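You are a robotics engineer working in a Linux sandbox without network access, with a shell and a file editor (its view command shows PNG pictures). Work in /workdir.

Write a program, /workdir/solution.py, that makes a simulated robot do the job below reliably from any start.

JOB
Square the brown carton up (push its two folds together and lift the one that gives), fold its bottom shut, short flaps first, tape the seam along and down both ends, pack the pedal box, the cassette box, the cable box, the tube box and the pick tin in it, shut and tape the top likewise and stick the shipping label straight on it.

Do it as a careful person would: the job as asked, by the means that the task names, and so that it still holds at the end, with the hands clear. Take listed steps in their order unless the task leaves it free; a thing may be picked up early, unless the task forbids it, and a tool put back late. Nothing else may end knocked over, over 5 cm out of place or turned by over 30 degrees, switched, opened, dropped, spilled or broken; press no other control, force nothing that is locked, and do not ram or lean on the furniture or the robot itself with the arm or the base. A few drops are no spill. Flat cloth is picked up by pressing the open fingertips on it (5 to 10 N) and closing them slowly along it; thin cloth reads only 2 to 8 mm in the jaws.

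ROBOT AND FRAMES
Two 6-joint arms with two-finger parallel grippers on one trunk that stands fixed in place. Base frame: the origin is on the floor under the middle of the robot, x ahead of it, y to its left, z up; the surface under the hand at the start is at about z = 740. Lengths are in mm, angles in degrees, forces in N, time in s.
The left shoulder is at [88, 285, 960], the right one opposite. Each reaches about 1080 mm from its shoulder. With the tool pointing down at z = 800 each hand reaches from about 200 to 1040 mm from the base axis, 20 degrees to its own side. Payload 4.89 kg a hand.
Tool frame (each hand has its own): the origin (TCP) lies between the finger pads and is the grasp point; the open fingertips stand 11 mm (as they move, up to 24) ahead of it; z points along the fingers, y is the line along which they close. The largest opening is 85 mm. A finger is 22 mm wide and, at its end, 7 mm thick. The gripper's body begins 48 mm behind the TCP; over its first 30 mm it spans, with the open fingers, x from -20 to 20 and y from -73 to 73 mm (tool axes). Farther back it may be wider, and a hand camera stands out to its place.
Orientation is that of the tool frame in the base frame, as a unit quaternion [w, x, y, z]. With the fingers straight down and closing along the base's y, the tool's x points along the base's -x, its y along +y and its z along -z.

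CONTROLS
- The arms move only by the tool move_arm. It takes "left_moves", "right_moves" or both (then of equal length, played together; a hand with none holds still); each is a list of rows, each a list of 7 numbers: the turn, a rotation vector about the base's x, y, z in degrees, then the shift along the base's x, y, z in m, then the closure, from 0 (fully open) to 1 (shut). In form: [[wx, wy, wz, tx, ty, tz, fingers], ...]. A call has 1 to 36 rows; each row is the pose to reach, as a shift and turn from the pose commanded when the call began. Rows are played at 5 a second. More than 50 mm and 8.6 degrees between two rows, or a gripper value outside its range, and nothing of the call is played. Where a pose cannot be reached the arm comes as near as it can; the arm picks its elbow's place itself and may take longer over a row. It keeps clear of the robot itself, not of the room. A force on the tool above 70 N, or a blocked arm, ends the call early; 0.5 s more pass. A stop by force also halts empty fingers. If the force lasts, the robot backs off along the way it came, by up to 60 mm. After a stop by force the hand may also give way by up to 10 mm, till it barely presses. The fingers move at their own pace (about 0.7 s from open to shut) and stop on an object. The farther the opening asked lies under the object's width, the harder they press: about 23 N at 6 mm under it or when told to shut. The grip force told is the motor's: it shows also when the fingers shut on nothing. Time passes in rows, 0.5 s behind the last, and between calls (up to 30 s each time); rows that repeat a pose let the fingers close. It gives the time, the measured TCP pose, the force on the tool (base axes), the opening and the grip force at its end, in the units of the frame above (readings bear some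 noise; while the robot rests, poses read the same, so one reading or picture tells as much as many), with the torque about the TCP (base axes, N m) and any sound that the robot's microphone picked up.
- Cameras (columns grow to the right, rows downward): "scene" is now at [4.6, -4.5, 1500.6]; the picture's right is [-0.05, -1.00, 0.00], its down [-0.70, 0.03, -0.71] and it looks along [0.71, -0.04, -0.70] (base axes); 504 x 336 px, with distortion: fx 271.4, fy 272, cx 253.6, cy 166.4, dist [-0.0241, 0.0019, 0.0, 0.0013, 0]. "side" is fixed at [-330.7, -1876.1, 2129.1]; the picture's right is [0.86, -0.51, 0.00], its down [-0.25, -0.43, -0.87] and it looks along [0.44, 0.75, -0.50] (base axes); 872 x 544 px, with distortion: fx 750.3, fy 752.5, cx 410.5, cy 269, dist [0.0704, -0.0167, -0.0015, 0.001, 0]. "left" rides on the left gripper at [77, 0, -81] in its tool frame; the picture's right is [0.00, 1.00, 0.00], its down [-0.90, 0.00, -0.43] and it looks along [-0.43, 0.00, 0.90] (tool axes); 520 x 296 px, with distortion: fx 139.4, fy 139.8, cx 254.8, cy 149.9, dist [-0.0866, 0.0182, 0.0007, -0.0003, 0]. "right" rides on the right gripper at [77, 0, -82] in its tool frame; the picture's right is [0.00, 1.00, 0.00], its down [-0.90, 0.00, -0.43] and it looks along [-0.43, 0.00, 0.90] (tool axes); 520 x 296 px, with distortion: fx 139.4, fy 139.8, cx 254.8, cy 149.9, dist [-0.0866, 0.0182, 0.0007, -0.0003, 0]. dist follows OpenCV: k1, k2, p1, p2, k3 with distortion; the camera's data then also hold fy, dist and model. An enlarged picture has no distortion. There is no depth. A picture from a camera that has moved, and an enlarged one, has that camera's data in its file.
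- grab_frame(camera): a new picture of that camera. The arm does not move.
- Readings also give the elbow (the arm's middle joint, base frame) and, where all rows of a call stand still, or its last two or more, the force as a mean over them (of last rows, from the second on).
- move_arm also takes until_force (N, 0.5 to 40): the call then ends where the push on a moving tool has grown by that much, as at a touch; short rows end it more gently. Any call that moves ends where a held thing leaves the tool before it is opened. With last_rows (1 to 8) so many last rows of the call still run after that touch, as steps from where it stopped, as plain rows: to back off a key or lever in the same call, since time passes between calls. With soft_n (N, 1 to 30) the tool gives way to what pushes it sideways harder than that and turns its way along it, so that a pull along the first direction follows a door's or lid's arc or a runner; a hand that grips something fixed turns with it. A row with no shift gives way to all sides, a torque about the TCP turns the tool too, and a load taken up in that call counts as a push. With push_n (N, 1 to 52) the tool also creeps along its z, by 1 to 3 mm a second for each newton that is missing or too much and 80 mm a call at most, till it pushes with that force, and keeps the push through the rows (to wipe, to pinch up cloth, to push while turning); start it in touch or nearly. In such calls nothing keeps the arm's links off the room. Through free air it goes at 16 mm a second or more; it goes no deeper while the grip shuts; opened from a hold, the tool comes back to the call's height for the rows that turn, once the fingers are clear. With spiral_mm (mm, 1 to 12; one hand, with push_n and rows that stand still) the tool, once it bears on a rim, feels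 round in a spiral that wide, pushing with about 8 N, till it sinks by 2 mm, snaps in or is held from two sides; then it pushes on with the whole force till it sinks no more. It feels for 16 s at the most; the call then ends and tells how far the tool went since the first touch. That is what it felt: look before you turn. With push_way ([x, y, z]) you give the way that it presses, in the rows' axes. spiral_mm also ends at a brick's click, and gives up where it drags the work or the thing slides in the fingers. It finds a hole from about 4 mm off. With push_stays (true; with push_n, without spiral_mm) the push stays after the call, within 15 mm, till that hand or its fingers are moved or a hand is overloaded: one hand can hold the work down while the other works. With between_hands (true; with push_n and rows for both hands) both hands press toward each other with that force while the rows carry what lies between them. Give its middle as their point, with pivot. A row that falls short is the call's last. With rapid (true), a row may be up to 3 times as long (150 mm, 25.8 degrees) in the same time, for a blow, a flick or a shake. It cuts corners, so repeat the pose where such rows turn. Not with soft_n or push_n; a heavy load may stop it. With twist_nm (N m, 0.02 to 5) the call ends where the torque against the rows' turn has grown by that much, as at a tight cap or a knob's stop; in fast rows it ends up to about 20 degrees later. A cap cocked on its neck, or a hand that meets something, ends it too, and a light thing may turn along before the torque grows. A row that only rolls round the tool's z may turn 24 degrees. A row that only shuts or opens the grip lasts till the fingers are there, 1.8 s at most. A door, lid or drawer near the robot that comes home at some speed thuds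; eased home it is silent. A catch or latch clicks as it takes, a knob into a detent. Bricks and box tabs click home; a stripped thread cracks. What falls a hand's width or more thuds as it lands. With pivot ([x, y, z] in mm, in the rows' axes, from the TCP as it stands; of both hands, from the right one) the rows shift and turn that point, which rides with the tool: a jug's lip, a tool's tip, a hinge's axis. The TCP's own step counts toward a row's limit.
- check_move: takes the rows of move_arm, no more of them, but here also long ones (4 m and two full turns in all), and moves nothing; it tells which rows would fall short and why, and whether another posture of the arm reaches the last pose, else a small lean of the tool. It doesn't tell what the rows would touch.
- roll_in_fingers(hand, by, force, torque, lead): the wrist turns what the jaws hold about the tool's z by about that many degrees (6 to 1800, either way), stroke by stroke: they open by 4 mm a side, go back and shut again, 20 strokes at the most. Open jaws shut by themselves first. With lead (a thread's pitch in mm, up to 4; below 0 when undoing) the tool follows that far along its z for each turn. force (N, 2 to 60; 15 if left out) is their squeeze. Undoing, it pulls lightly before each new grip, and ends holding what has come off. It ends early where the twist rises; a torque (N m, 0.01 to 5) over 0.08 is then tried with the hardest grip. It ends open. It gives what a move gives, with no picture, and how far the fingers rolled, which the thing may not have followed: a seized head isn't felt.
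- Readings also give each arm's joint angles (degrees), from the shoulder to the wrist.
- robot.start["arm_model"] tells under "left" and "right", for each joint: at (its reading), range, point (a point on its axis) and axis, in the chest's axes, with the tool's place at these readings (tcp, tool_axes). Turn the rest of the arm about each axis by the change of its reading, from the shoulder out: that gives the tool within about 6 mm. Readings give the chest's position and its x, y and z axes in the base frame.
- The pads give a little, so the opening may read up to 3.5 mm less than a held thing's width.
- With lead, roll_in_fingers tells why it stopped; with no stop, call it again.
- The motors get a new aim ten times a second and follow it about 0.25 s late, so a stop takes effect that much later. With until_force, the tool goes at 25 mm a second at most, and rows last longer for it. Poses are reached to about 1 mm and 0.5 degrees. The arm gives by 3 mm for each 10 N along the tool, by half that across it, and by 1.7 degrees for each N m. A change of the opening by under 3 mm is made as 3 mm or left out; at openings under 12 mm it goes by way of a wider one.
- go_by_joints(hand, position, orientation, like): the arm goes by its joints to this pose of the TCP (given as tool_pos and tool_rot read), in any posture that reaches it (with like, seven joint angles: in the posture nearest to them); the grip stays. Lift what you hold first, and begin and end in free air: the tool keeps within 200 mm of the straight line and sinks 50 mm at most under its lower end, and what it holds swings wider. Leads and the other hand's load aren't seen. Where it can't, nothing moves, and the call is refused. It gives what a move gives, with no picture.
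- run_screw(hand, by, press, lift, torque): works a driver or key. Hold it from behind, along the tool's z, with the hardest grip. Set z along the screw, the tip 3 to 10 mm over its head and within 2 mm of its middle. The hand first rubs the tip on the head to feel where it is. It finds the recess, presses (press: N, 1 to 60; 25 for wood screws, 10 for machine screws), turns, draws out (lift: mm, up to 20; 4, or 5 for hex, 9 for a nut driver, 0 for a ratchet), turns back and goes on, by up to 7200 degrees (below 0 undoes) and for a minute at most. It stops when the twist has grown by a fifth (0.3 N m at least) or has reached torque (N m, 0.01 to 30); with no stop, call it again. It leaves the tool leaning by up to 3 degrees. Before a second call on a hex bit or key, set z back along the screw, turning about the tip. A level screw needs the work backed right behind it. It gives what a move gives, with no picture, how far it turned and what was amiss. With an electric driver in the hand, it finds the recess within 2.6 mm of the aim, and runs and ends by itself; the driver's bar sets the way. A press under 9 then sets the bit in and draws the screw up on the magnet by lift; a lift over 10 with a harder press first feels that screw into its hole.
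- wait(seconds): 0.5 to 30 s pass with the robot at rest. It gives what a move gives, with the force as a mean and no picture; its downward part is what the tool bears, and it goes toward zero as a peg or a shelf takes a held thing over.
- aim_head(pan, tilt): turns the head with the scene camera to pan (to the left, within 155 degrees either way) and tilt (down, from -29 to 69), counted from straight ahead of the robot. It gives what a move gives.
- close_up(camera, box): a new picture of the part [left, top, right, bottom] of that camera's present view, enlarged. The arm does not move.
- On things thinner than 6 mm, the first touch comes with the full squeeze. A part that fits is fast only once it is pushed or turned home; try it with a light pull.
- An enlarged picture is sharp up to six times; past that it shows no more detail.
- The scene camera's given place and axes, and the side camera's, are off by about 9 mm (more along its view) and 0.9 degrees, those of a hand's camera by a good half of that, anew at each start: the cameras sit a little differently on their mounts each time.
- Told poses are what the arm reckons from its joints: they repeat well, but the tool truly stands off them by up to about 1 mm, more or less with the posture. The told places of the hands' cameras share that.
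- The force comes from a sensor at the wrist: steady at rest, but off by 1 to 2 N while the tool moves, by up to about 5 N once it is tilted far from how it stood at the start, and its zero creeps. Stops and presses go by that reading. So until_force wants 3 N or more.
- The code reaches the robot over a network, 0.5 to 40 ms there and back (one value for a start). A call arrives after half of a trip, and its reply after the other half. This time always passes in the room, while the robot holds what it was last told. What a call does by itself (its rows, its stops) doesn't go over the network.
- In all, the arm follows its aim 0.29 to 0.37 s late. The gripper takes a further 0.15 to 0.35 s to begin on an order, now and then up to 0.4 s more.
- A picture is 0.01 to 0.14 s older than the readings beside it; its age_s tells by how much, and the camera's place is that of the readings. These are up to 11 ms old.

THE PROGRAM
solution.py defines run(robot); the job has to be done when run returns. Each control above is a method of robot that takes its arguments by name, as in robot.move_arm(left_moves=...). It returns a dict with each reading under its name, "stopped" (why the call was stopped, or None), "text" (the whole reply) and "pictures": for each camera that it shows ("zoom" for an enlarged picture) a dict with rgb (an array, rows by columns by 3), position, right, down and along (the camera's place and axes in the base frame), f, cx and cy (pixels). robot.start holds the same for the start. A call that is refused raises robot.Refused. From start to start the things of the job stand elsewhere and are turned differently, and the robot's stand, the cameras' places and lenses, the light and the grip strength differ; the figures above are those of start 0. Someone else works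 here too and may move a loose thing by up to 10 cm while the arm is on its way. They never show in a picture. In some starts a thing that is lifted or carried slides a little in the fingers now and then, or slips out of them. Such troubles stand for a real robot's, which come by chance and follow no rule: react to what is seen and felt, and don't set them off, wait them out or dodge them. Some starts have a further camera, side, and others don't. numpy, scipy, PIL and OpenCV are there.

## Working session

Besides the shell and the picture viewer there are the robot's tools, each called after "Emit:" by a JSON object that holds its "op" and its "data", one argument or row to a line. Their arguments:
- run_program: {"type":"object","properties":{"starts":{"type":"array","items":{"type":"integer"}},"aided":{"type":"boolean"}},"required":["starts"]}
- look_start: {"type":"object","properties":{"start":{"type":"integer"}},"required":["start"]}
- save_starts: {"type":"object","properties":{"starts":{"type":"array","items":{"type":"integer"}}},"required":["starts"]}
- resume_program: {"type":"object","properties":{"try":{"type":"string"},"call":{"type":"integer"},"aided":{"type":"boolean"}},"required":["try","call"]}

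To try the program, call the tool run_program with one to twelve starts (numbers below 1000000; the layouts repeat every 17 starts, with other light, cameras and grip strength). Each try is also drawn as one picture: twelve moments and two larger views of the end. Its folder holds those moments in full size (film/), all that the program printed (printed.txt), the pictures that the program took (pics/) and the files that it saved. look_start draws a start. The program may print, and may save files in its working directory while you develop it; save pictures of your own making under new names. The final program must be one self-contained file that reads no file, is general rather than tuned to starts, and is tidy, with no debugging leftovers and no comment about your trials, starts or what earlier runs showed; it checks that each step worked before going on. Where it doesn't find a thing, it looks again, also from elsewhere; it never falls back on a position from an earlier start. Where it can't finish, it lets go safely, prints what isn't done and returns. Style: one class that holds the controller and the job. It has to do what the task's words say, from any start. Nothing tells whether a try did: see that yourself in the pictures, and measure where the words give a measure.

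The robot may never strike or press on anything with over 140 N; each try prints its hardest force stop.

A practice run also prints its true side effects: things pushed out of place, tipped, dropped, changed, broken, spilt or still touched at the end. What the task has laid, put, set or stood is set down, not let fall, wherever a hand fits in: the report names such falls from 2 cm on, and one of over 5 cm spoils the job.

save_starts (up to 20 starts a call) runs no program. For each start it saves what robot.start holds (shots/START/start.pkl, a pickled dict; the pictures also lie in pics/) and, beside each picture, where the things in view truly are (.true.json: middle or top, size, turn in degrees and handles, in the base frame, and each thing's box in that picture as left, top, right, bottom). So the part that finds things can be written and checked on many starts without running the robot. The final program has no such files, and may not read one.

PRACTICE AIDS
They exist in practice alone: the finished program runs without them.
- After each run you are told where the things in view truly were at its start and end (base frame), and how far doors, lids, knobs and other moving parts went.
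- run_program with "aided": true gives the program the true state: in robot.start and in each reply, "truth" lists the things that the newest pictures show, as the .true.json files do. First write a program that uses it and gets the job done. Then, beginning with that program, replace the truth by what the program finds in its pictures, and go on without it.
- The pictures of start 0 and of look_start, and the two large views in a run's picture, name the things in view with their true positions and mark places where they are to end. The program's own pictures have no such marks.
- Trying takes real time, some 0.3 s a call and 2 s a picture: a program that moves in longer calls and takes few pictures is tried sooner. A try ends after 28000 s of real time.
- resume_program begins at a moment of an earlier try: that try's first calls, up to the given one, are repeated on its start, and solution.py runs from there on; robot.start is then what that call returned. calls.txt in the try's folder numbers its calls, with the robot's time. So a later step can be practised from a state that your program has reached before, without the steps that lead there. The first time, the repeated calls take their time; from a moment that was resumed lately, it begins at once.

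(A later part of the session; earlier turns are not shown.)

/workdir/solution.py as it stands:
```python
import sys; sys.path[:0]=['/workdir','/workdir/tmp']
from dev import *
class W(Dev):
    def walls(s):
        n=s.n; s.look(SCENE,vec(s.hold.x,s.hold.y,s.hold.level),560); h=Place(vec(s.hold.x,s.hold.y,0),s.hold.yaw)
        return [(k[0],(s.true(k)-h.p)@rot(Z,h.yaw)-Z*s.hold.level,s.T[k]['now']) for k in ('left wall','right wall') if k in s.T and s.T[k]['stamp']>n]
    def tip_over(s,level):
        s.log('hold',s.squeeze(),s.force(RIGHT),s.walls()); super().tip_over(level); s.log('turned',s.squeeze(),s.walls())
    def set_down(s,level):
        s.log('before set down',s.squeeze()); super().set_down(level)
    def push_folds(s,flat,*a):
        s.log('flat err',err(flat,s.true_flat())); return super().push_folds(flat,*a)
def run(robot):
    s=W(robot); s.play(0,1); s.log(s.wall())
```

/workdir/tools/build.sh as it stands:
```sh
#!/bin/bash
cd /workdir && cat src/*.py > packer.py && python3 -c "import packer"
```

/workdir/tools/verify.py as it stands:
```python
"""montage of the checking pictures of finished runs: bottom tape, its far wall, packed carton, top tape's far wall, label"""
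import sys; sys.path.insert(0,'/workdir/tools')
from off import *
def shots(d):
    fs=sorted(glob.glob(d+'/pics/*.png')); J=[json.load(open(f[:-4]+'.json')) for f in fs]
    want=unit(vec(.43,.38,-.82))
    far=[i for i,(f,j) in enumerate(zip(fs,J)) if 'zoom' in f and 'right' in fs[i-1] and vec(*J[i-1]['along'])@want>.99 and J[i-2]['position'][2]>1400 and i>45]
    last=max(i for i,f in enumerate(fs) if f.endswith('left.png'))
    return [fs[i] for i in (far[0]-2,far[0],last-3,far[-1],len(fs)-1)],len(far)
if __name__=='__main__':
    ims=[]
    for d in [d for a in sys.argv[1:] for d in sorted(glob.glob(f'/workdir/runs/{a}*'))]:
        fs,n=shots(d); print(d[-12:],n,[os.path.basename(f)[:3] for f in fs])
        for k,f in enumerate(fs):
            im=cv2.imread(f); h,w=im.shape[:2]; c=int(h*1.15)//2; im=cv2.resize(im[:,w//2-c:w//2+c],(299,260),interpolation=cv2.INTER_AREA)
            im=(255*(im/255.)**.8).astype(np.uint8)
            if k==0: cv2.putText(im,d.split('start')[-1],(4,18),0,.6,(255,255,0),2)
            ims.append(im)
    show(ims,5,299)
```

Emit:
{"op": "run_program", "data": {
  "starts": [115,109,108,106,111,110],
  "aided": true
}}

```text
start 115: the program ran to its end; ended at 119 s after 105 calls; force stops 0; side effects: none; picture: runs/112_start115/film.png
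truly, at the start (base frame, mm): pedal box middle [737.0, 405.0, 764.0], turned 8.0 degrees; brown carton inside top [745.0, -40.0, 818.0], turned -90.0 degrees; cassette box middle [745.0, 315.0, 780.0], turned 3.0 degrees; cable box middle [743.0, 220.0, 759.0], turned 9.0 degrees; tube box middle [851.0, 385.0, 762.0], turned 93.0 degrees; pick tin middle [856.0, 245.0, 755.0], turned 99.0 degrees; shipping label middle [857.0, -545.0, 815.0], turned -90.0 degrees; white order tray middle [785.0, 314.0, 746.0], turned 5.0 degrees; brown carton back bottom flap middle [701.0, -190.0, 751.0], turned to 0.0 degrees (shut 90.0, open 0.0); brown carton front bottom flap middle [701.0, -40.0, 742.0], turned to 0.0 degrees (shut 90.0, open 0.0); brown carton left bottom flap middle [705.0, -5.0, 748.0], turned to 0.0 degrees (shut 90.0, open 0.0); brown carton back wall middle [790.0, -190.0, 751.0], turned to 178.0 degrees (shut 90.0, open 0.0); brown carton left wall middle [790.0, -5.0, 748.0], turned to 2.0 degrees (shut 90.0, open 0.0); brown carton back top flap middle [879.0, -190.0, 751.0], turned to 0.0 degrees (shut 90.0, open 0.0); brown carton front top flap middle [879.0, -40.0, 742.0], turned to 0.0 degrees (shut 90.0, open 0.0); brown carton left top flap middle [875.0, -5.0, 748.0], turned to 0.0 degrees (shut 90.0, open 0.0)
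truly, at the end (base frame, mm): brown carton middle [666.0, -76.0, 866.0], turned -41.0 degrees; pedal box middle [737.0, 405.0, 764.0], turned 8.0 degrees; brown carton inside top [716.0, -18.0, 911.0], turned -41.0 degrees; cassette box middle [745.0, 315.0, 780.0], turned 3.0 degrees; cable box middle [743.0, 220.0, 759.0], turned 9.0 degrees; tube box middle [851.0, 385.0, 762.0], turned 93.0 degrees; pick tin middle [856.0, 245.0, 755.0], turned 99.0 degrees; shipping label middle [857.0, -545.0, 815.0], turned -90.0 degrees; label feeder middle [860.0, -545.0, 777.0], turned -90.0 degrees; red tape gun middle [809.0, -395.0, 769.0], turned 0.0 degrees; white order tray middle [785.0, 314.0, 746.0], turned 5.0 degrees
truly, parts that move: brown carton back bottom flap turns from 90 (shut) to 0 (open) degrees: 0 at the start, 0 to 0 on the way, 0 at the end; brown carton front bottom flap turns from 90 (shut) to 0 (open) degrees: 0 at the start, -0.4 to 0.1 on the way, -0.4 at the end; brown carton left bottom flap turns from 90 (shut) to 0 (open) degrees: 0 at the start, 0 to 0 on the way, 0 at the end; brown carton back wall turns from 90 (shut) to 0 (open) degrees: 178 at the start, 88.7 to 178 on the way, 90.6 at the end; brown carton left wall turns from 90 (shut) to 0 (open) degrees: 2 at the start, 2 to 91.3 on the way, 89.4 at the end; brown carton back top flap turns from 90 (shut) to 0 (open) degrees: 0 at the start, 0 to 0 on the way, 0 at the end; brown carton front top flap turns from 90 (shut) to 0 (open) degrees: 0 at the start, 0 to 0.1 on the way, 0.1 at the end; brown carton left top flap turns from 90 (shut) to 0 (open) degrees: 0 at the start, 0 to 0 on the way, 0 at the end
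[78] t=63 flat err (0.8,-1.2,-0.2)
[87] t=88 hold 11.2 [ -0.4 -12.5   2.7] ((l [ -9.1 111.2   1.4] 86.2) (r [   5.6 -111.7    1.4] 86.1))
[90] t=92 turned 12.3 ((l [  0.  111.    8.4] 85.1) (r [   2.  -112.    -6.6] 85.1))
[91] t=99 before set down 12.0
[98] t=108 before set down 9.7
[105] t=119 ALL DONE
[105] t=119 (wall 89.4)

start 109: the program ran to its end; ended at 166 s after 135 calls; force stops 0; side effects: none; picture: runs/112_start109/film.png
truly, at the start (base frame, mm): pedal box middle [796.0, 305.0, 764.0], turned -90.0 degrees; brown carton inside top [644.0, 12.0, 818.0], turned -89.0 degrees; cassette box middle [706.0, 309.0, 780.0], turned -95.0 degrees; cable box middle [612.0, 323.0, 759.0], turned -89.0 degrees; tube box middle [761.0, 194.0, 762.0], turned -5.0 degrees; pick tin middle [621.0, 208.0, 755.0], turned 1.0 degrees; shipping label middle [786.0, -491.0, 815.0], turned -91.0 degrees; brown carton back bottom flap middle [602.0, -139.0, 751.0], turned to 0.0 degrees (shut 90.0, open 0.0); brown carton right bottom flap middle [607.0, -174.0, 744.0], turned to -0.0 degrees (shut 90.0, open 0.0); brown carton back wall middle [691.0, -137.0, 751.0], turned to 178.0 degrees (shut 90.0, open 0.0); red tape gun middle [668.0, -316.0, 769.0], turned -2.0 degrees; brown carton front bottom flap middle [599.0, 11.0, 742.0], turned to 0.0 degrees (shut 90.0, open 0.0); brown carton right top flap middle [776.0, -171.0, 744.0], turned to -0.0 degrees (shut 90.0, open 0.0); brown carton left bottom flap middle [603.0, 46.0, 748.0], turned to 0.0 degrees (shut 90.0, open 0.0); brown carton back top flap middle [780.0, -135.0, 751.0], turned to 0.0 degrees (shut 90.0, open 0.0); white order tray middle [699.0, 269.0, 746.0], turned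 -93.0 degrees
truly, at the end (base frame, mm): brown carton middle [655.0, -73.0, 866.0], turned -41.0 degrees; pedal box middle [796.0, 305.0, 764.0], turned -90.0 degrees; brown carton inside top [705.0, -14.0, 911.0], turned -41.0 degrees; cassette box middle [706.0, 309.0, 780.0], turned -95.0 degrees; cable box middle [612.0, 323.0, 759.0], turned -89.0 degrees; tube box middle [761.0, 194.0, 762.0], turned -5.0 degrees; pick tin middle [621.0, 208.0, 755.0], turned 1.0 degrees; shipping label middle [786.0, -491.0, 815.0], turned -91.0 degrees; label feeder middle [789.0, -491.0, 777.0], turned -91.0 degrees; red tape gun middle [668.0, -343.0, 769.0], turned -3.0 degrees; white order tray middle [699.0, 269.0, 746.0], turned -93.0 degrees
truly, parts that move: brown carton back bottom flap turns from 90 (shut) to 0 (open) degrees: 0 at the start, 0 to 0 on the way, 0 at the end; brown carton right bottom flap turns from 90 (shut) to 0 (open) degrees: -0 at the start, -0 to 1.5 on the way, 1.4 at the end; brown carton back wall turns from 90 (shut) to 0 (open) degrees: 178 at the start, 89 to 178 on the way, 89.9 at the end; brown carton front bottom flap turns from 90 (shut) to 0 (open) degrees: 0 at the start, -0.4 to 0.1 on the way, -0.4 at the end; brown carton right top flap turns from 90 (shut) to 0 (open) degrees: -0 at the start, -0 to -0 on the way, -0 at the end; brown carton left bottom flap turns from 90 (shut) to 0 (open) degrees: 0 at the start, 0 to 0 on the way, 0 at the end; brown carton back top flap turns from 90 (shut) to 0 (open) degrees: 0 at the start, 0 to 0 on the way, 0 at the end; brown carton left wall turns from 90 (shut) to 0 (open) degrees: 2 at the start, 2 to 91 on the way, 90.1 at the end
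[16] t=6 MISS tube box
[17] t=6 MISS tube box
[88] t=77 MISS flat carton (681,-66,-4.1) 0.40
[108] t=108 flat err (1.8,-0.8,0.1)
[117] t=133 hold 7.8 [-0.5 -7.1  2.9] ((l [ -8.6 112.2   1.4] 86.6) (r [   3.9 -111.     0.4] 86.6))
[120] t=138 turned 10.8 ((l [  1.  112.    9.4] 86.6) (r [   0.  -111.    -5.6] 86.6))
[121] t=145 before set down 10.6
[128] t=154 before set down 8.0
[135] t=166 ALL DONE
[135] t=166 (wall 90.1)

start 108: the program ran to its end; ended at 122 s after 102 calls; force stops 0; side effects: none; picture: runs/112_start108/film.png
truly, at the start (base frame, mm): pedal box middle [823.0, 439.0, 764.0], turned -84.0 degrees; brown carton inside top [602.0, 55.0, 818.0], turned -71.0 degrees; cassette box middle [733.0, 435.0, 780.0], turned -89.0 degrees; cable box middle [637.0, 440.0, 759.0], turned -83.0 degrees; tube box middle [798.0, 326.0, 762.0], turned 1.0 degrees; pick tin middle [658.0, 326.0, 755.0], turned 7.0 degrees; shipping label middle [697.0, -521.0, 815.0], turned -63.0 degrees; brown carton back bottom flap middle [608.0, -102.0, 751.0], turned to 0.0 degrees (shut 90.0, open 0.0); brown carton right bottom flap middle [623.0, -134.0, 744.0], turned to -0.0 degrees (shut 90.0, open 0.0); brown carton back wall middle [692.0, -73.0, 751.0], turned to 178.0 degrees (shut 90.0, open 0.0); brown carton front bottom flap middle [560.0, 40.0, 742.0], turned to 0.0 degrees (shut 90.0, open 0.0); brown carton left bottom flap middle [552.0, 75.0, 748.0], turned to 0.0 degrees (shut 90.0, open 0.0); white order tray middle [730.0, 395.0, 746.0], turned -87.0 degrees; brown carton right wall middle [703.0, -107.0, 744.0], turned to 2.0 degrees (shut 90.0, open 0.0); brown carton left wall middle [633.0, 102.0, 748.0], turned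 to 2.0 degrees (shut 90.0, open 0.0); brown carton back top flap middle [776.0, -45.0, 751.0], turned to 0.0 degrees (shut 90.0, open 0.0)
truly, at the end (base frame, mm): brown carton middle [655.0, -72.0, 866.0], turned -40.0 degrees; pedal box middle [823.0, 439.0, 764.0], turned -84.0 degrees; brown carton inside top [705.0, -14.0, 911.0], turned -40.0 degrees; cassette box middle [733.0, 435.0, 780.0], turned -89.0 degrees; cable box middle [637.0, 440.0, 759.0], turned -83.0 degrees; tube box middle [798.0, 326.0, 762.0], turned 1.0 degrees; pick tin middle [658.0, 326.0, 755.0], turned 7.0 degrees; shipping label middle [697.0, -521.0, 815.0], turned -63.0 degrees; label feeder middle [699.0, -520.0, 777.0], turned -63.0 degrees; white order tray middle [730.0, 395.0, 746.0], turned -87.0 degrees; red tape gun middle [682.0, -308.0, 769.0], turned 7.0 degrees
truly, parts that move: brown carton back bottom flap turns from 90 (shut) to 0 (open) degrees: 0 at the start, 0 to 0 on the way, 0 at the end; brown carton right bottom flap turns from 90 (shut) to 0 (open) degrees: -0 at the start, -0 to 1.4 on the way, 1.4 at the end; brown carton back wall turns from 90 (shut) to 0 (open) degrees: 178 at the start, 89.2 to 178 on the way, 90.3 at the end; brown carton front bottom flap turns from 90 (shut) to 0 (open) degrees: 0 at the start, -0.8 to 0 on the way, -0.8 at the end; brown carton left bottom flap turns from 90 (shut) to 0 (open) degrees: 0 at the start, 0 to 0 on the way, 0 at the end; brown carton right wall turns from 90 (shut) to 0 (open) degrees: 2 at the start, 2 to 90.8 on the way, 89.7 at the end; brown carton left wall turns from 90 (shut) to 0 (open) degrees: 2 at the start, 2 to 90.8 on the way, 89.7 at the end; brown carton back top flap turns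 from 90 (shut) to 0 (open) degrees: 0 at the start, 0 to 0 on the way, 0 at the end
[75] t=63 flat err (1.1,-1.9,-0.2)
[84] t=89 hold 10.2 [ 0.2 -9.   6.7] ((l [-10.6 112.1   1.2] 86.6) (r [   1.6 -110.8    0.2] 86.6))
[87] t=94 turned 9.3 ((l [  0.  112.   10.2] 86.2) (r [   0.  -111.    -4.8] 86.2))
[88] t=101 before set down 8.5
[95] t=111 before set down 10.6
[102] t=122 ALL DONE
[102] t=122 (wall 89.7)

start 106: the program ran to its end; ended at 142 s after 117 calls; force stops 0; side effects: none; picture: runs/112_start106/film.png
truly, at the start (base frame, mm): brown carton middle [621.0, -77.0, 742.0], turned -19.0 degrees; pedal box middle [507.0, 300.0, 764.0], turned 84.0 degrees; brown carton inside top [606.0, -119.0, 818.0], turned -19.0 degrees; cassette box middle [596.0, 286.0, 780.0], turned 79.0 degrees; cable box middle [688.0, 262.0, 759.0], turned 85.0 degrees; tube box middle [554.0, 406.0, 762.0], turned 169.0 degrees; pick tin middle [691.0, 378.0, 755.0], turned 175.0 degrees; shipping label middle [645.0, -586.0, 815.0], turned -71.0 degrees; white order tray middle [607.0, 325.0, 746.0], turned 81.0 degrees; brown carton left bottom flap middle [559.0, -146.0, 748.0], turned to 0.0 degrees (shut 90.0, open 0.0); brown carton front bottom flap middle [591.0, -161.0, 742.0], turned to 0.0 degrees (shut 90.0, open 0.0); brown carton left wall middle [587.0, -66.0, 748.0], turned to 2.0 degrees (shut 90.0, open 0.0); brown carton left top flap middle [615.0, 15.0, 748.0], turned to 0.0 degrees (shut 90.0, open 0.0); brown carton front top flap middle [650.0, 7.0, 742.0], turned to 0.0 degrees (shut 90.0, open 0.0); brown carton back bottom flap middle [733.0, -211.0, 751.0], turned to 0.0 degrees (shut 90.0, open 0.0); brown carton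 back wall middle [762.0, -127.0, 751.0], turned to 178.0 degrees (shut 90.0, open 0.0)
truly, at the end (base frame, mm): brown carton middle [654.0, -74.0, 866.0], turned -41.0 degrees; pedal box middle [507.0, 300.0, 764.0], turned 84.0 degrees; brown carton inside top [704.0, -16.0, 911.0], turned -41.0 degrees; cassette box middle [596.0, 286.0, 780.0], turned 79.0 degrees; cable box middle [688.0, 262.0, 759.0], turned 85.0 degrees; tube box middle [554.0, 406.0, 762.0], turned 169.0 degrees; pick tin middle [691.0, 378.0, 755.0], turned 175.0 degrees; shipping label middle [645.0, -586.0, 815.0], turned -71.0 degrees; label feeder middle [648.0, -585.0, 777.0], turned -71.0 degrees; red tape gun middle [652.0, -394.0, 769.0], turned -1.0 degrees; white order tray middle [607.0, 325.0, 746.0], turned 81.0 degrees
truly, parts that move: brown carton left bottom flap turns from 90 (shut) to 0 (open) degrees: 0 at the start, 0 to 0 on the way, 0 at the end; brown carton front bottom flap turns from 90 (shut) to 0 (open) degrees: 0 at the start, -0.3 to 0 on the way, -0.3 at the end; brown carton left wall turns from 90 (shut) to 0 (open) degrees: 2 at the start, 2 to 91.7 on the way, 90.1 at the end; brown carton left top flap turns from 90 (shut) to 0 (open) degrees: 0 at the start, 0 to 0.4 on the way, 0.3 at the end; brown carton front top flap turns from 90 (shut) to 0 (open) degrees: 0 at the start, 0 to 0.1 on the way, 0.1 at the end; brown carton back bottom flap turns from 90 (shut) to 0 (open) degrees: 0 at the start, 0 to 0.5 on the way, 0.4 at the end; brown carton back wall turns from 90 (shut) to 0 (open) degrees: 178 at the start, 88.3 to 178 on the way, 89.9 at the end; brown carton right bottom flap turns from 90 (shut) to 0 (open) degrees: -0 at the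 start, -0.1 to 1.5 on the way, 1.4 at the end
[67] t=47 MISS flat carton (691,-98,74.3) 0.38
[90] t=84 flat err (1.1,-1.7,0.2)
[99] t=109 hold 10.1 [-0.3 -9.7  4.6] ((l [ -8.5 111.5   1.2] 87.4) (r [   3.1 -112.1    1.2] 87.4))
[102] t=114 turned 10.0 ((l [  0.  112.    8.2] 87.0) (r [   0.  -112.    -3.8] 87.0))
[103] t=121 before set down 10.9
[110] t=130 before set down 9.7
[117] t=142 ALL DONE
[117] t=142 (wall 90.1)

start 111: the program ran to its end; ended at 125 s after 107 calls; force stops 0; side effects: none; picture: runs/112_start111/film.png
truly, at the start (base frame, mm): brown carton middle [781.0, 174.0, 742.0], turned -97.0 degrees; pedal box middle [681.0, 445.0, 764.0], turned 91.0 degrees; brown carton inside top [737.0, 179.0, 818.0], turned -97.0 degrees; cassette box middle [771.0, 442.0, 780.0], turned 86.0 degrees; cable box middle [865.0, 428.0, 759.0], turned 92.0 degrees; tube box middle [715.0, 556.0, 762.0], turned 176.0 degrees; pick tin middle [855.0, 543.0, 755.0], turned -178.0 degrees; shipping label middle [838.0, -374.0, 815.0], turned -67.0 degrees; brown carton back bottom flap middle [674.0, 36.0, 751.0], turned to 0.0 degrees (shut 90.0, open 0.0); brown carton right bottom flap middle [674.0, 1.0, 744.0], turned to -0.0 degrees (shut 90.0, open 0.0); white order tray middle [777.0, 481.0, 746.0], turned 88.0 degrees; brown carton back wall middle [762.0, 25.0, 751.0], turned to 178.0 degrees (shut 90.0, open 0.0); brown carton front bottom flap middle [693.0, 185.0, 742.0], turned to 0.0 degrees (shut 90.0, open 0.0); red tape gun middle [786.0, -184.0, 769.0], turned -6.0 degrees; brown carton left bottom flap middle [701.0, 219.0, 748.0], turned to 0.0 degrees (shut 90.0, open 0.0); brown carton back top flap middle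 [851.0, 14.0, 751.0], turned to 0.0 degrees (shut 90.0, open 0.0)
truly, at the end (base frame, mm): brown carton middle [663.0, -48.0, 866.0], turned -41.0 degrees; pedal box middle [681.0, 445.0, 764.0], turned 91.0 degrees; brown carton inside top [714.0, 10.0, 911.0], turned -41.0 degrees; cassette box middle [771.0, 442.0, 780.0], turned 86.0 degrees; cable box middle [865.0, 428.0, 759.0], turned 92.0 degrees; tube box middle [715.0, 556.0, 762.0], turned 176.0 degrees; pick tin middle [855.0, 543.0, 755.0], turned -178.0 degrees; shipping label middle [838.0, -374.0, 815.0], turned -67.0 degrees; white order tray middle [777.0, 481.0, 746.0], turned 88.0 degrees; label feeder middle [841.0, -373.0, 777.0], turned -67.0 degrees
truly, parts that move: brown carton back bottom flap turns from 90 (shut) to 0 (open) degrees: 0 at the start, 0 to 0 on the way, 0 at the end; brown carton right bottom flap turns from 90 (shut) to 0 (open) degrees: -0 at the start, -0 to 1.5 on the way, 1.4 at the end; brown carton back wall turns from 90 (shut) to 0 (open) degrees: 178 at the start, 88.5 to 178 on the way, 90.3 at the end; brown carton front bottom flap turns from 90 (shut) to 0 (open) degrees: 0 at the start, 0 to 0.1 on the way, 0.1 at the end; brown carton left bottom flap turns from 90 (shut) to 0 (open) degrees: 0 at the start, 0 to 0 on the way, 0 at the end; brown carton back top flap turns from 90 (shut) to 0 (open) degrees: 0 at the start, 0 to 0 on the way, 0 at the end; brown carton left wall turns from 90 (shut) to 0 (open) degrees: 2 at the start, 2 to 91.5 on the way, 89.7 at the end; brown carton left top flap turns from 90 (shut) to 0 (open) degrees: 0 at the start, 0 to 0 on the way, 0 at the end
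[80] t=67 flat err (2.4,1.3,0.4)
[89] t=91 hold 9.9 [-0.2 -9.5  5. ] ((l [-10.3 112.4   1.1] 86.5) (r [   2.  -111.5    0.1] 86.5))
[92] t=96 turned 9.8 ((l [  0.  112.   10.1] 86.7) (r [   0.  -111.    -2.9] 86.7))
[93] t=103 before set down 10.4
[100] t=114 before set down 8.8
[107] t=125 ALL DONE
[107] t=125 (wall 89.7)

start 110: the program ran to its end; ended at 139 s after 113 calls; force stops 0; side effects: none; picture: runs/112_start110/film.png
truly, at the start (base frame, mm): pedal box middle [934.0, 326.0, 764.0], turned -105.0 degrees; brown carton inside top [761.0, -47.0, 818.0], turned 9.0 degrees; cassette box middle [848.0, 353.0, 780.0], turned -110.0 degrees; cable box middle [761.0, 392.0, 759.0], turned -104.0 degrees; tube box middle [871.0, 228.0, 762.0], turned -20.0 degrees; pick tin middle [740.0, 278.0, 755.0], turned -14.0 degrees; shipping label middle [787.0, -559.0, 815.0], turned -115.0 degrees; brown carton left bottom flap middle [732.0, -92.0, 748.0], turned to 0.0 degrees (shut 90.0, open 0.0); brown carton left wall middle [719.0, -8.0, 748.0], turned to 2.0 degrees (shut 90.0, open 0.0); brown carton front bottom flap middle [767.0, -90.0, 742.0], turned to 0.0 degrees (shut 90.0, open 0.0); brown carton left top flap middle [706.0, 76.0, 748.0], turned to 0.0 degrees (shut 90.0, open 0.0)
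truly, at the end (base frame, mm): brown carton middle [665.0, -78.0, 866.0], turned -41.0 degrees; pedal box middle [934.0, 326.0, 764.0], turned -105.0 degrees; brown carton inside top [715.0, -19.0, 911.0], turned -41.0 degrees; cassette box middle [848.0, 353.0, 780.0], turned -110.0 degrees; cable box middle [761.0, 392.0, 759.0], turned -104.0 degrees; tube box middle [871.0, 228.0, 762.0], turned -20.0 degrees; pick tin middle [740.0, 278.0, 755.0], turned -14.0 degrees; shipping label middle [787.0, -559.0, 815.0], turned -115.0 degrees; label feeder middle [789.0, -560.0, 777.0], turned -115.0 degrees; red tape gun middle [784.0, -366.0, 769.0], turned -8.0 degrees
truly, parts that move: brown carton left bottom flap turns from 90 (shut) to 0 (open) degrees: 0 at the start, 0 to 0 on the way, 0 at the end; brown carton left wall turns from 90 (shut) to 0 (open) degrees: 2 at the start, 2 to 91.2 on the way, 90 at the end; brown carton front bottom flap turns from 90 (shut) to 0 (open) degrees: 0 at the start, -0.3 to 0.1 on the way, -0.3 at the end; brown carton left top flap turns from 90 (shut) to 0 (open) degrees: 0 at the start, 0 to 0.4 on the way, 0.3 at the end; brown carton front top flap turns from 90 (shut) to 0 (open) degrees: 0 at the start, 0 to 0 on the way, 0 at the end; brown carton back top flap turns from 90 (shut) to 0 (open) degrees: 0 at the start, 0 to 0 on the way, 0 at the end; brown carton back wall turns from 90 (shut) to 0 (open) degrees: 178 at the start, 88.9 to 178 on the way, 90 at the end; brown carton right top flap turns from 90 (shut) to 0 (open) degrees: -0 at the start, -0 to -0 on the way, -0 at the end
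[74] t=63 MISS flat carton (765,-28,31.8) 0.40
[86] t=81 flat err (1.9,-0.9,-0.0)
[95] t=106 hold 10.0 [ 1.4 -9.1  1.7] ((l [ -8.7 111.9   1.1] 86.4) (r [   4.1 -111.1    0.1] 86.4))
[98] t=111 turned 10.5 ((l [  0.  112.    9.1] 86.0) (r [   1.  -112.    -4.9] 85.9))
[99] t=118 before set down 10.5
[106] t=128 before set down 6.4
[113] t=139 ALL DONE
[113] t=139 (wall 90.0)
```

```bash
cd /workdir; sh tools/build.sh && cp packer.py solution.py && md5sum solution.py; diff tmp/solution_108.py solution.py; sed -i 's/im=cv2.resize(im\[:,w\/\/2-c:w\/\/2+c\],(299,260)/im=cv2.resize(im[:,w\/\/2-c:w\/\/2+c],(299,260)/' tools/verify.py; rm -f tmp/m.png; python3 tools/verify.py '109_start11[23467]' && cp tmp/m.png tmp/v1.png; rm -f tmp/m.png; python3 tools/verify.py '109_start11[89]' '109_start12' && cp tmp/m.png tmp/v2.png
```

```text
1685613c9cc7514cfbc266afd1c12656  solution.py
34c34
< BESIDE_FOLD = FLAT_HALF_LENGTH + 6  # where the fingers come down to push its folds
---
> ALONG_FOLD, BESIDE_FOLD = 18.0, FLAT_HALF_LENGTH + 6  # where the fingers come down to push its folds
218c218,219
<     return tips_at(vec(0, SIDE[hand] * y, z), rot(X, -SIDE[hand] * lean) @ down(), SHUT, (0, -7 * SIDE[hand]))
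---
>     side = SIDE[hand]
>     return tips_at(vec(ALONG_FOLD, side * y, z), rot(X, -side * lean) @ down(), SHUT, (0, -7 * side))
726c727
<     """The flat carton, by its outline: card is paler in colour than the wood around it.
---
>     """The flat carton: by its outline, as card is paler in colour than wood, then more exactly by its two slots.
728c729
<     Its y points to the side of the two slots in its upper layer, and its bottom flaps to its -x.
---
>     Its y points to the side of these slots in its upper layer, and its bottom flaps to its -x.
750a752,754
>     def on_card(image, state, spots):
>         return sample(view, image, at(Place(vec(*state[:2], level), state[2]), spots))
> 
752,758c756,761
<         place = Place(vec(*state[:2], level), state[2])
<         return np.mean([sample(view, pallor, at(place, rim - outward * gap))
<                         - sample(view, pallor, at(place, rim + outward * gap)) for gap in range(1, width, 2)], 0)
< 
<     state, _ = climb(lambda trial: contrast(trial, 6).sum(), best[1], (3, 3, 1.5))
<     steps = contrast(state, 12) > 0.03
<     fit = min(steps[(outward @ side) > 0].mean() for side in (X, Y, -X, -Y))
---
>         return np.mean([on_card(pallor, state, rim - outward * gap) - on_card(pallor, state, rim + outward * gap)
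>                         for gap in range(1, width, 2)], 0)
> 
>     def fit(state):
>         steps = contrast(state, 12) > 0.03
>         return min(steps[(outward @ side) > 0].mean() for side in (X, Y, -X, -Y))
759a763
>     rough, _ = climb(lambda trial: contrast(trial, 6).sum(), best[1], (3, 3, 1.5))
762,765c766,773
<     depths = [sample(view, dark, at(Place(vec(*state[:2], level), state[2] + flip), slots)).max(1).mean()
<               for flip in (0, 180)]
<     place = Place(vec(*state[:2], 0), wrap(state[2] + 180 * np.argmax(depths)))
<     return Found(place, fit if max(depths) > 1.5 * min(depths) else 0.0)
---
>     depths = [on_card(dark, rough + Z * flip, slots).max(1).mean() for flip in (0, 180)]
> 
>     dark, through = blur(dark.clip(0, 0.3), 1.0), line((-150, SLOT_PLACE, -2), (150, SLOT_PLACE, -2), 2)
>     in_slot = np.sign(FLAP / 2 - np.abs(np.abs(through[:, 0]) - FLAT_HALF_WIDTH + FLAP / 2))
>     exact, _ = climb(lambda trial: on_card(dark, trial, through) @ in_slot, rough + Z * 180 * np.argmax(depths),
>                      (4, 2, 1))
>     place = Place(vec(*exact[:2], 0), wrap(exact[2]))
>     return Found(place, max(fit(rough), fit(exact)) if max(depths) > 1.5 * min(depths) else 0.0)
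1252c1260
<             return min(room(at(place, rim)).min(), room(at(place, ENDS * BESIDE_FOLD)).min() - 19)
---
>             return min(room(at(place, rim)).min(), room(at(place, ENDS * BESIDE_FOLD + X * ALONG_FOLD)).min() - 19)
1327c1335
<         middle, high = vec(0, -116, LYING), Z * 60
---
>         middle, high = vec(0, -116, LYING), vec(ALONG_FOLD, 0, 60)
109_start112 2 ['340', '343', '562', '655', '704']
109_start113 2 ['377', '380', '563', '653', '702']
109_start114 2 ['228', '231', '422', '513', '565']
109_start116 2 ['236', '239', '480', '571', '620']
109_start117 2 ['218', '221', '451', '532', '572']
109_start118 2 ['218', '222', '398', '480', '520']
109_start119 2 ['211', '215', '392', '475', '514']
109_start120 2 ['218', '221', '408', '501', '550']
109_start121 2 ['206', '209', '386', '468', '512']
```

View /workdir/tmp/v1.png

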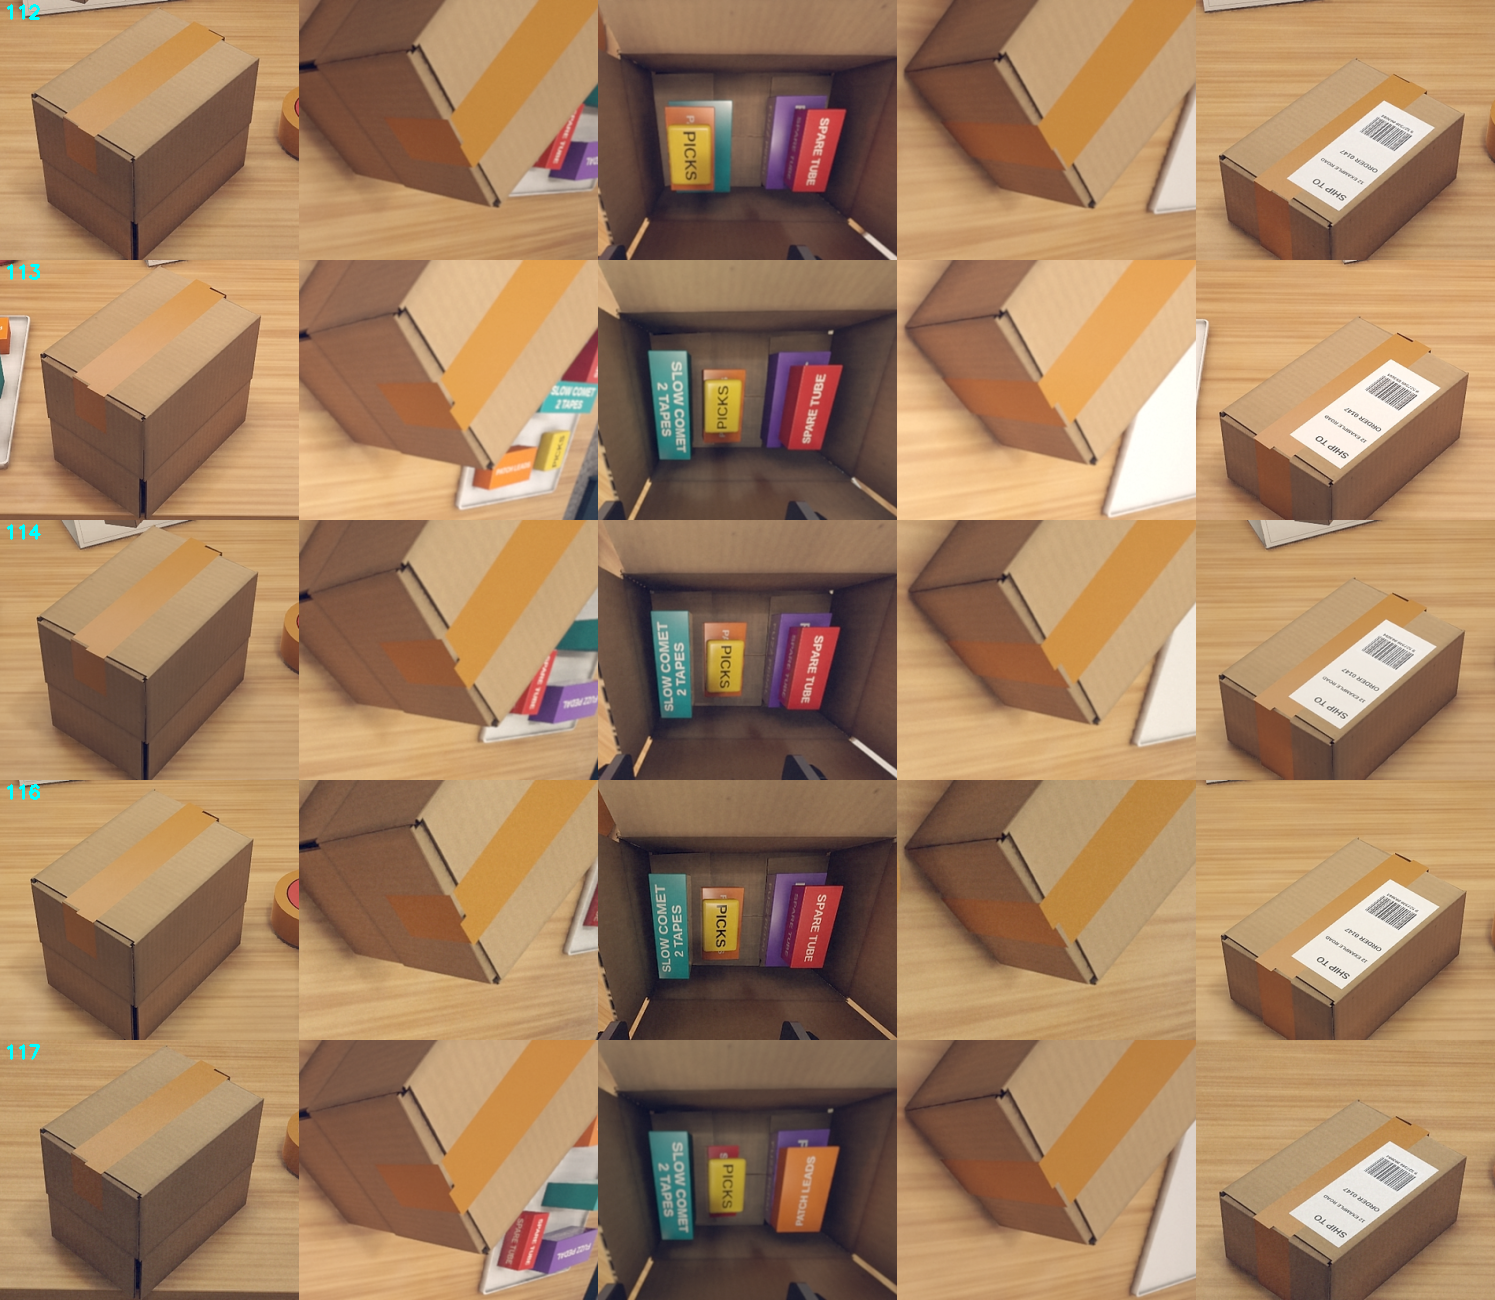

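View /workdir/tmp/v2.png

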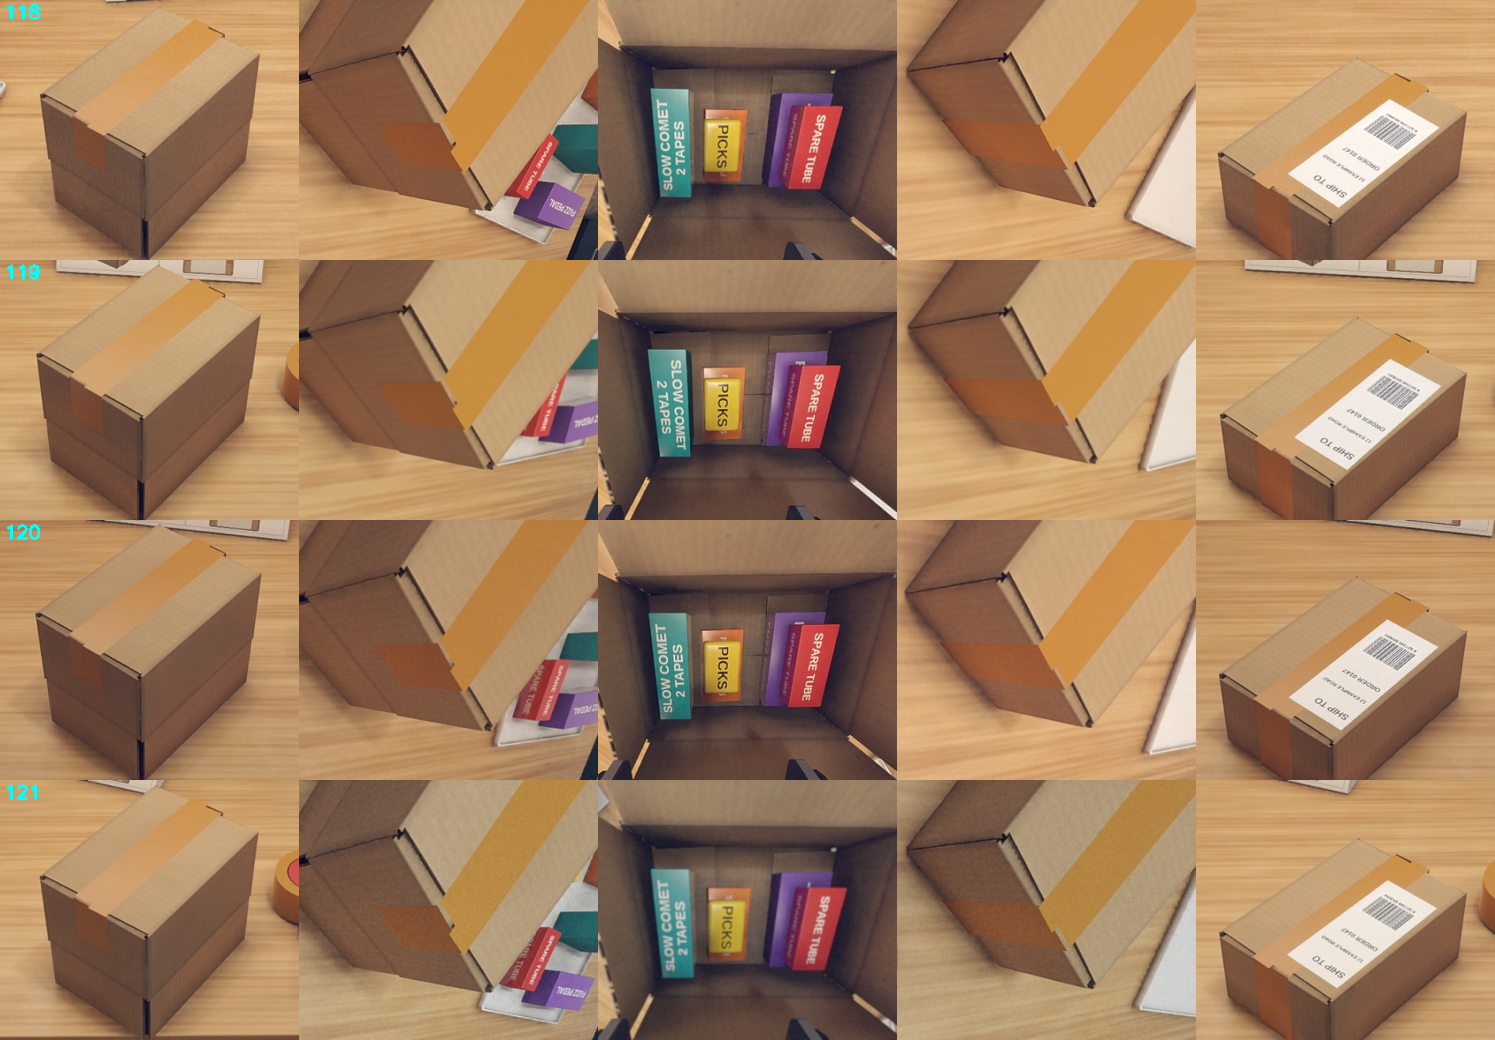

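```bash
cd /workdir && cp solution.py tmp/solution_113.py
```

```text
(no output)
```

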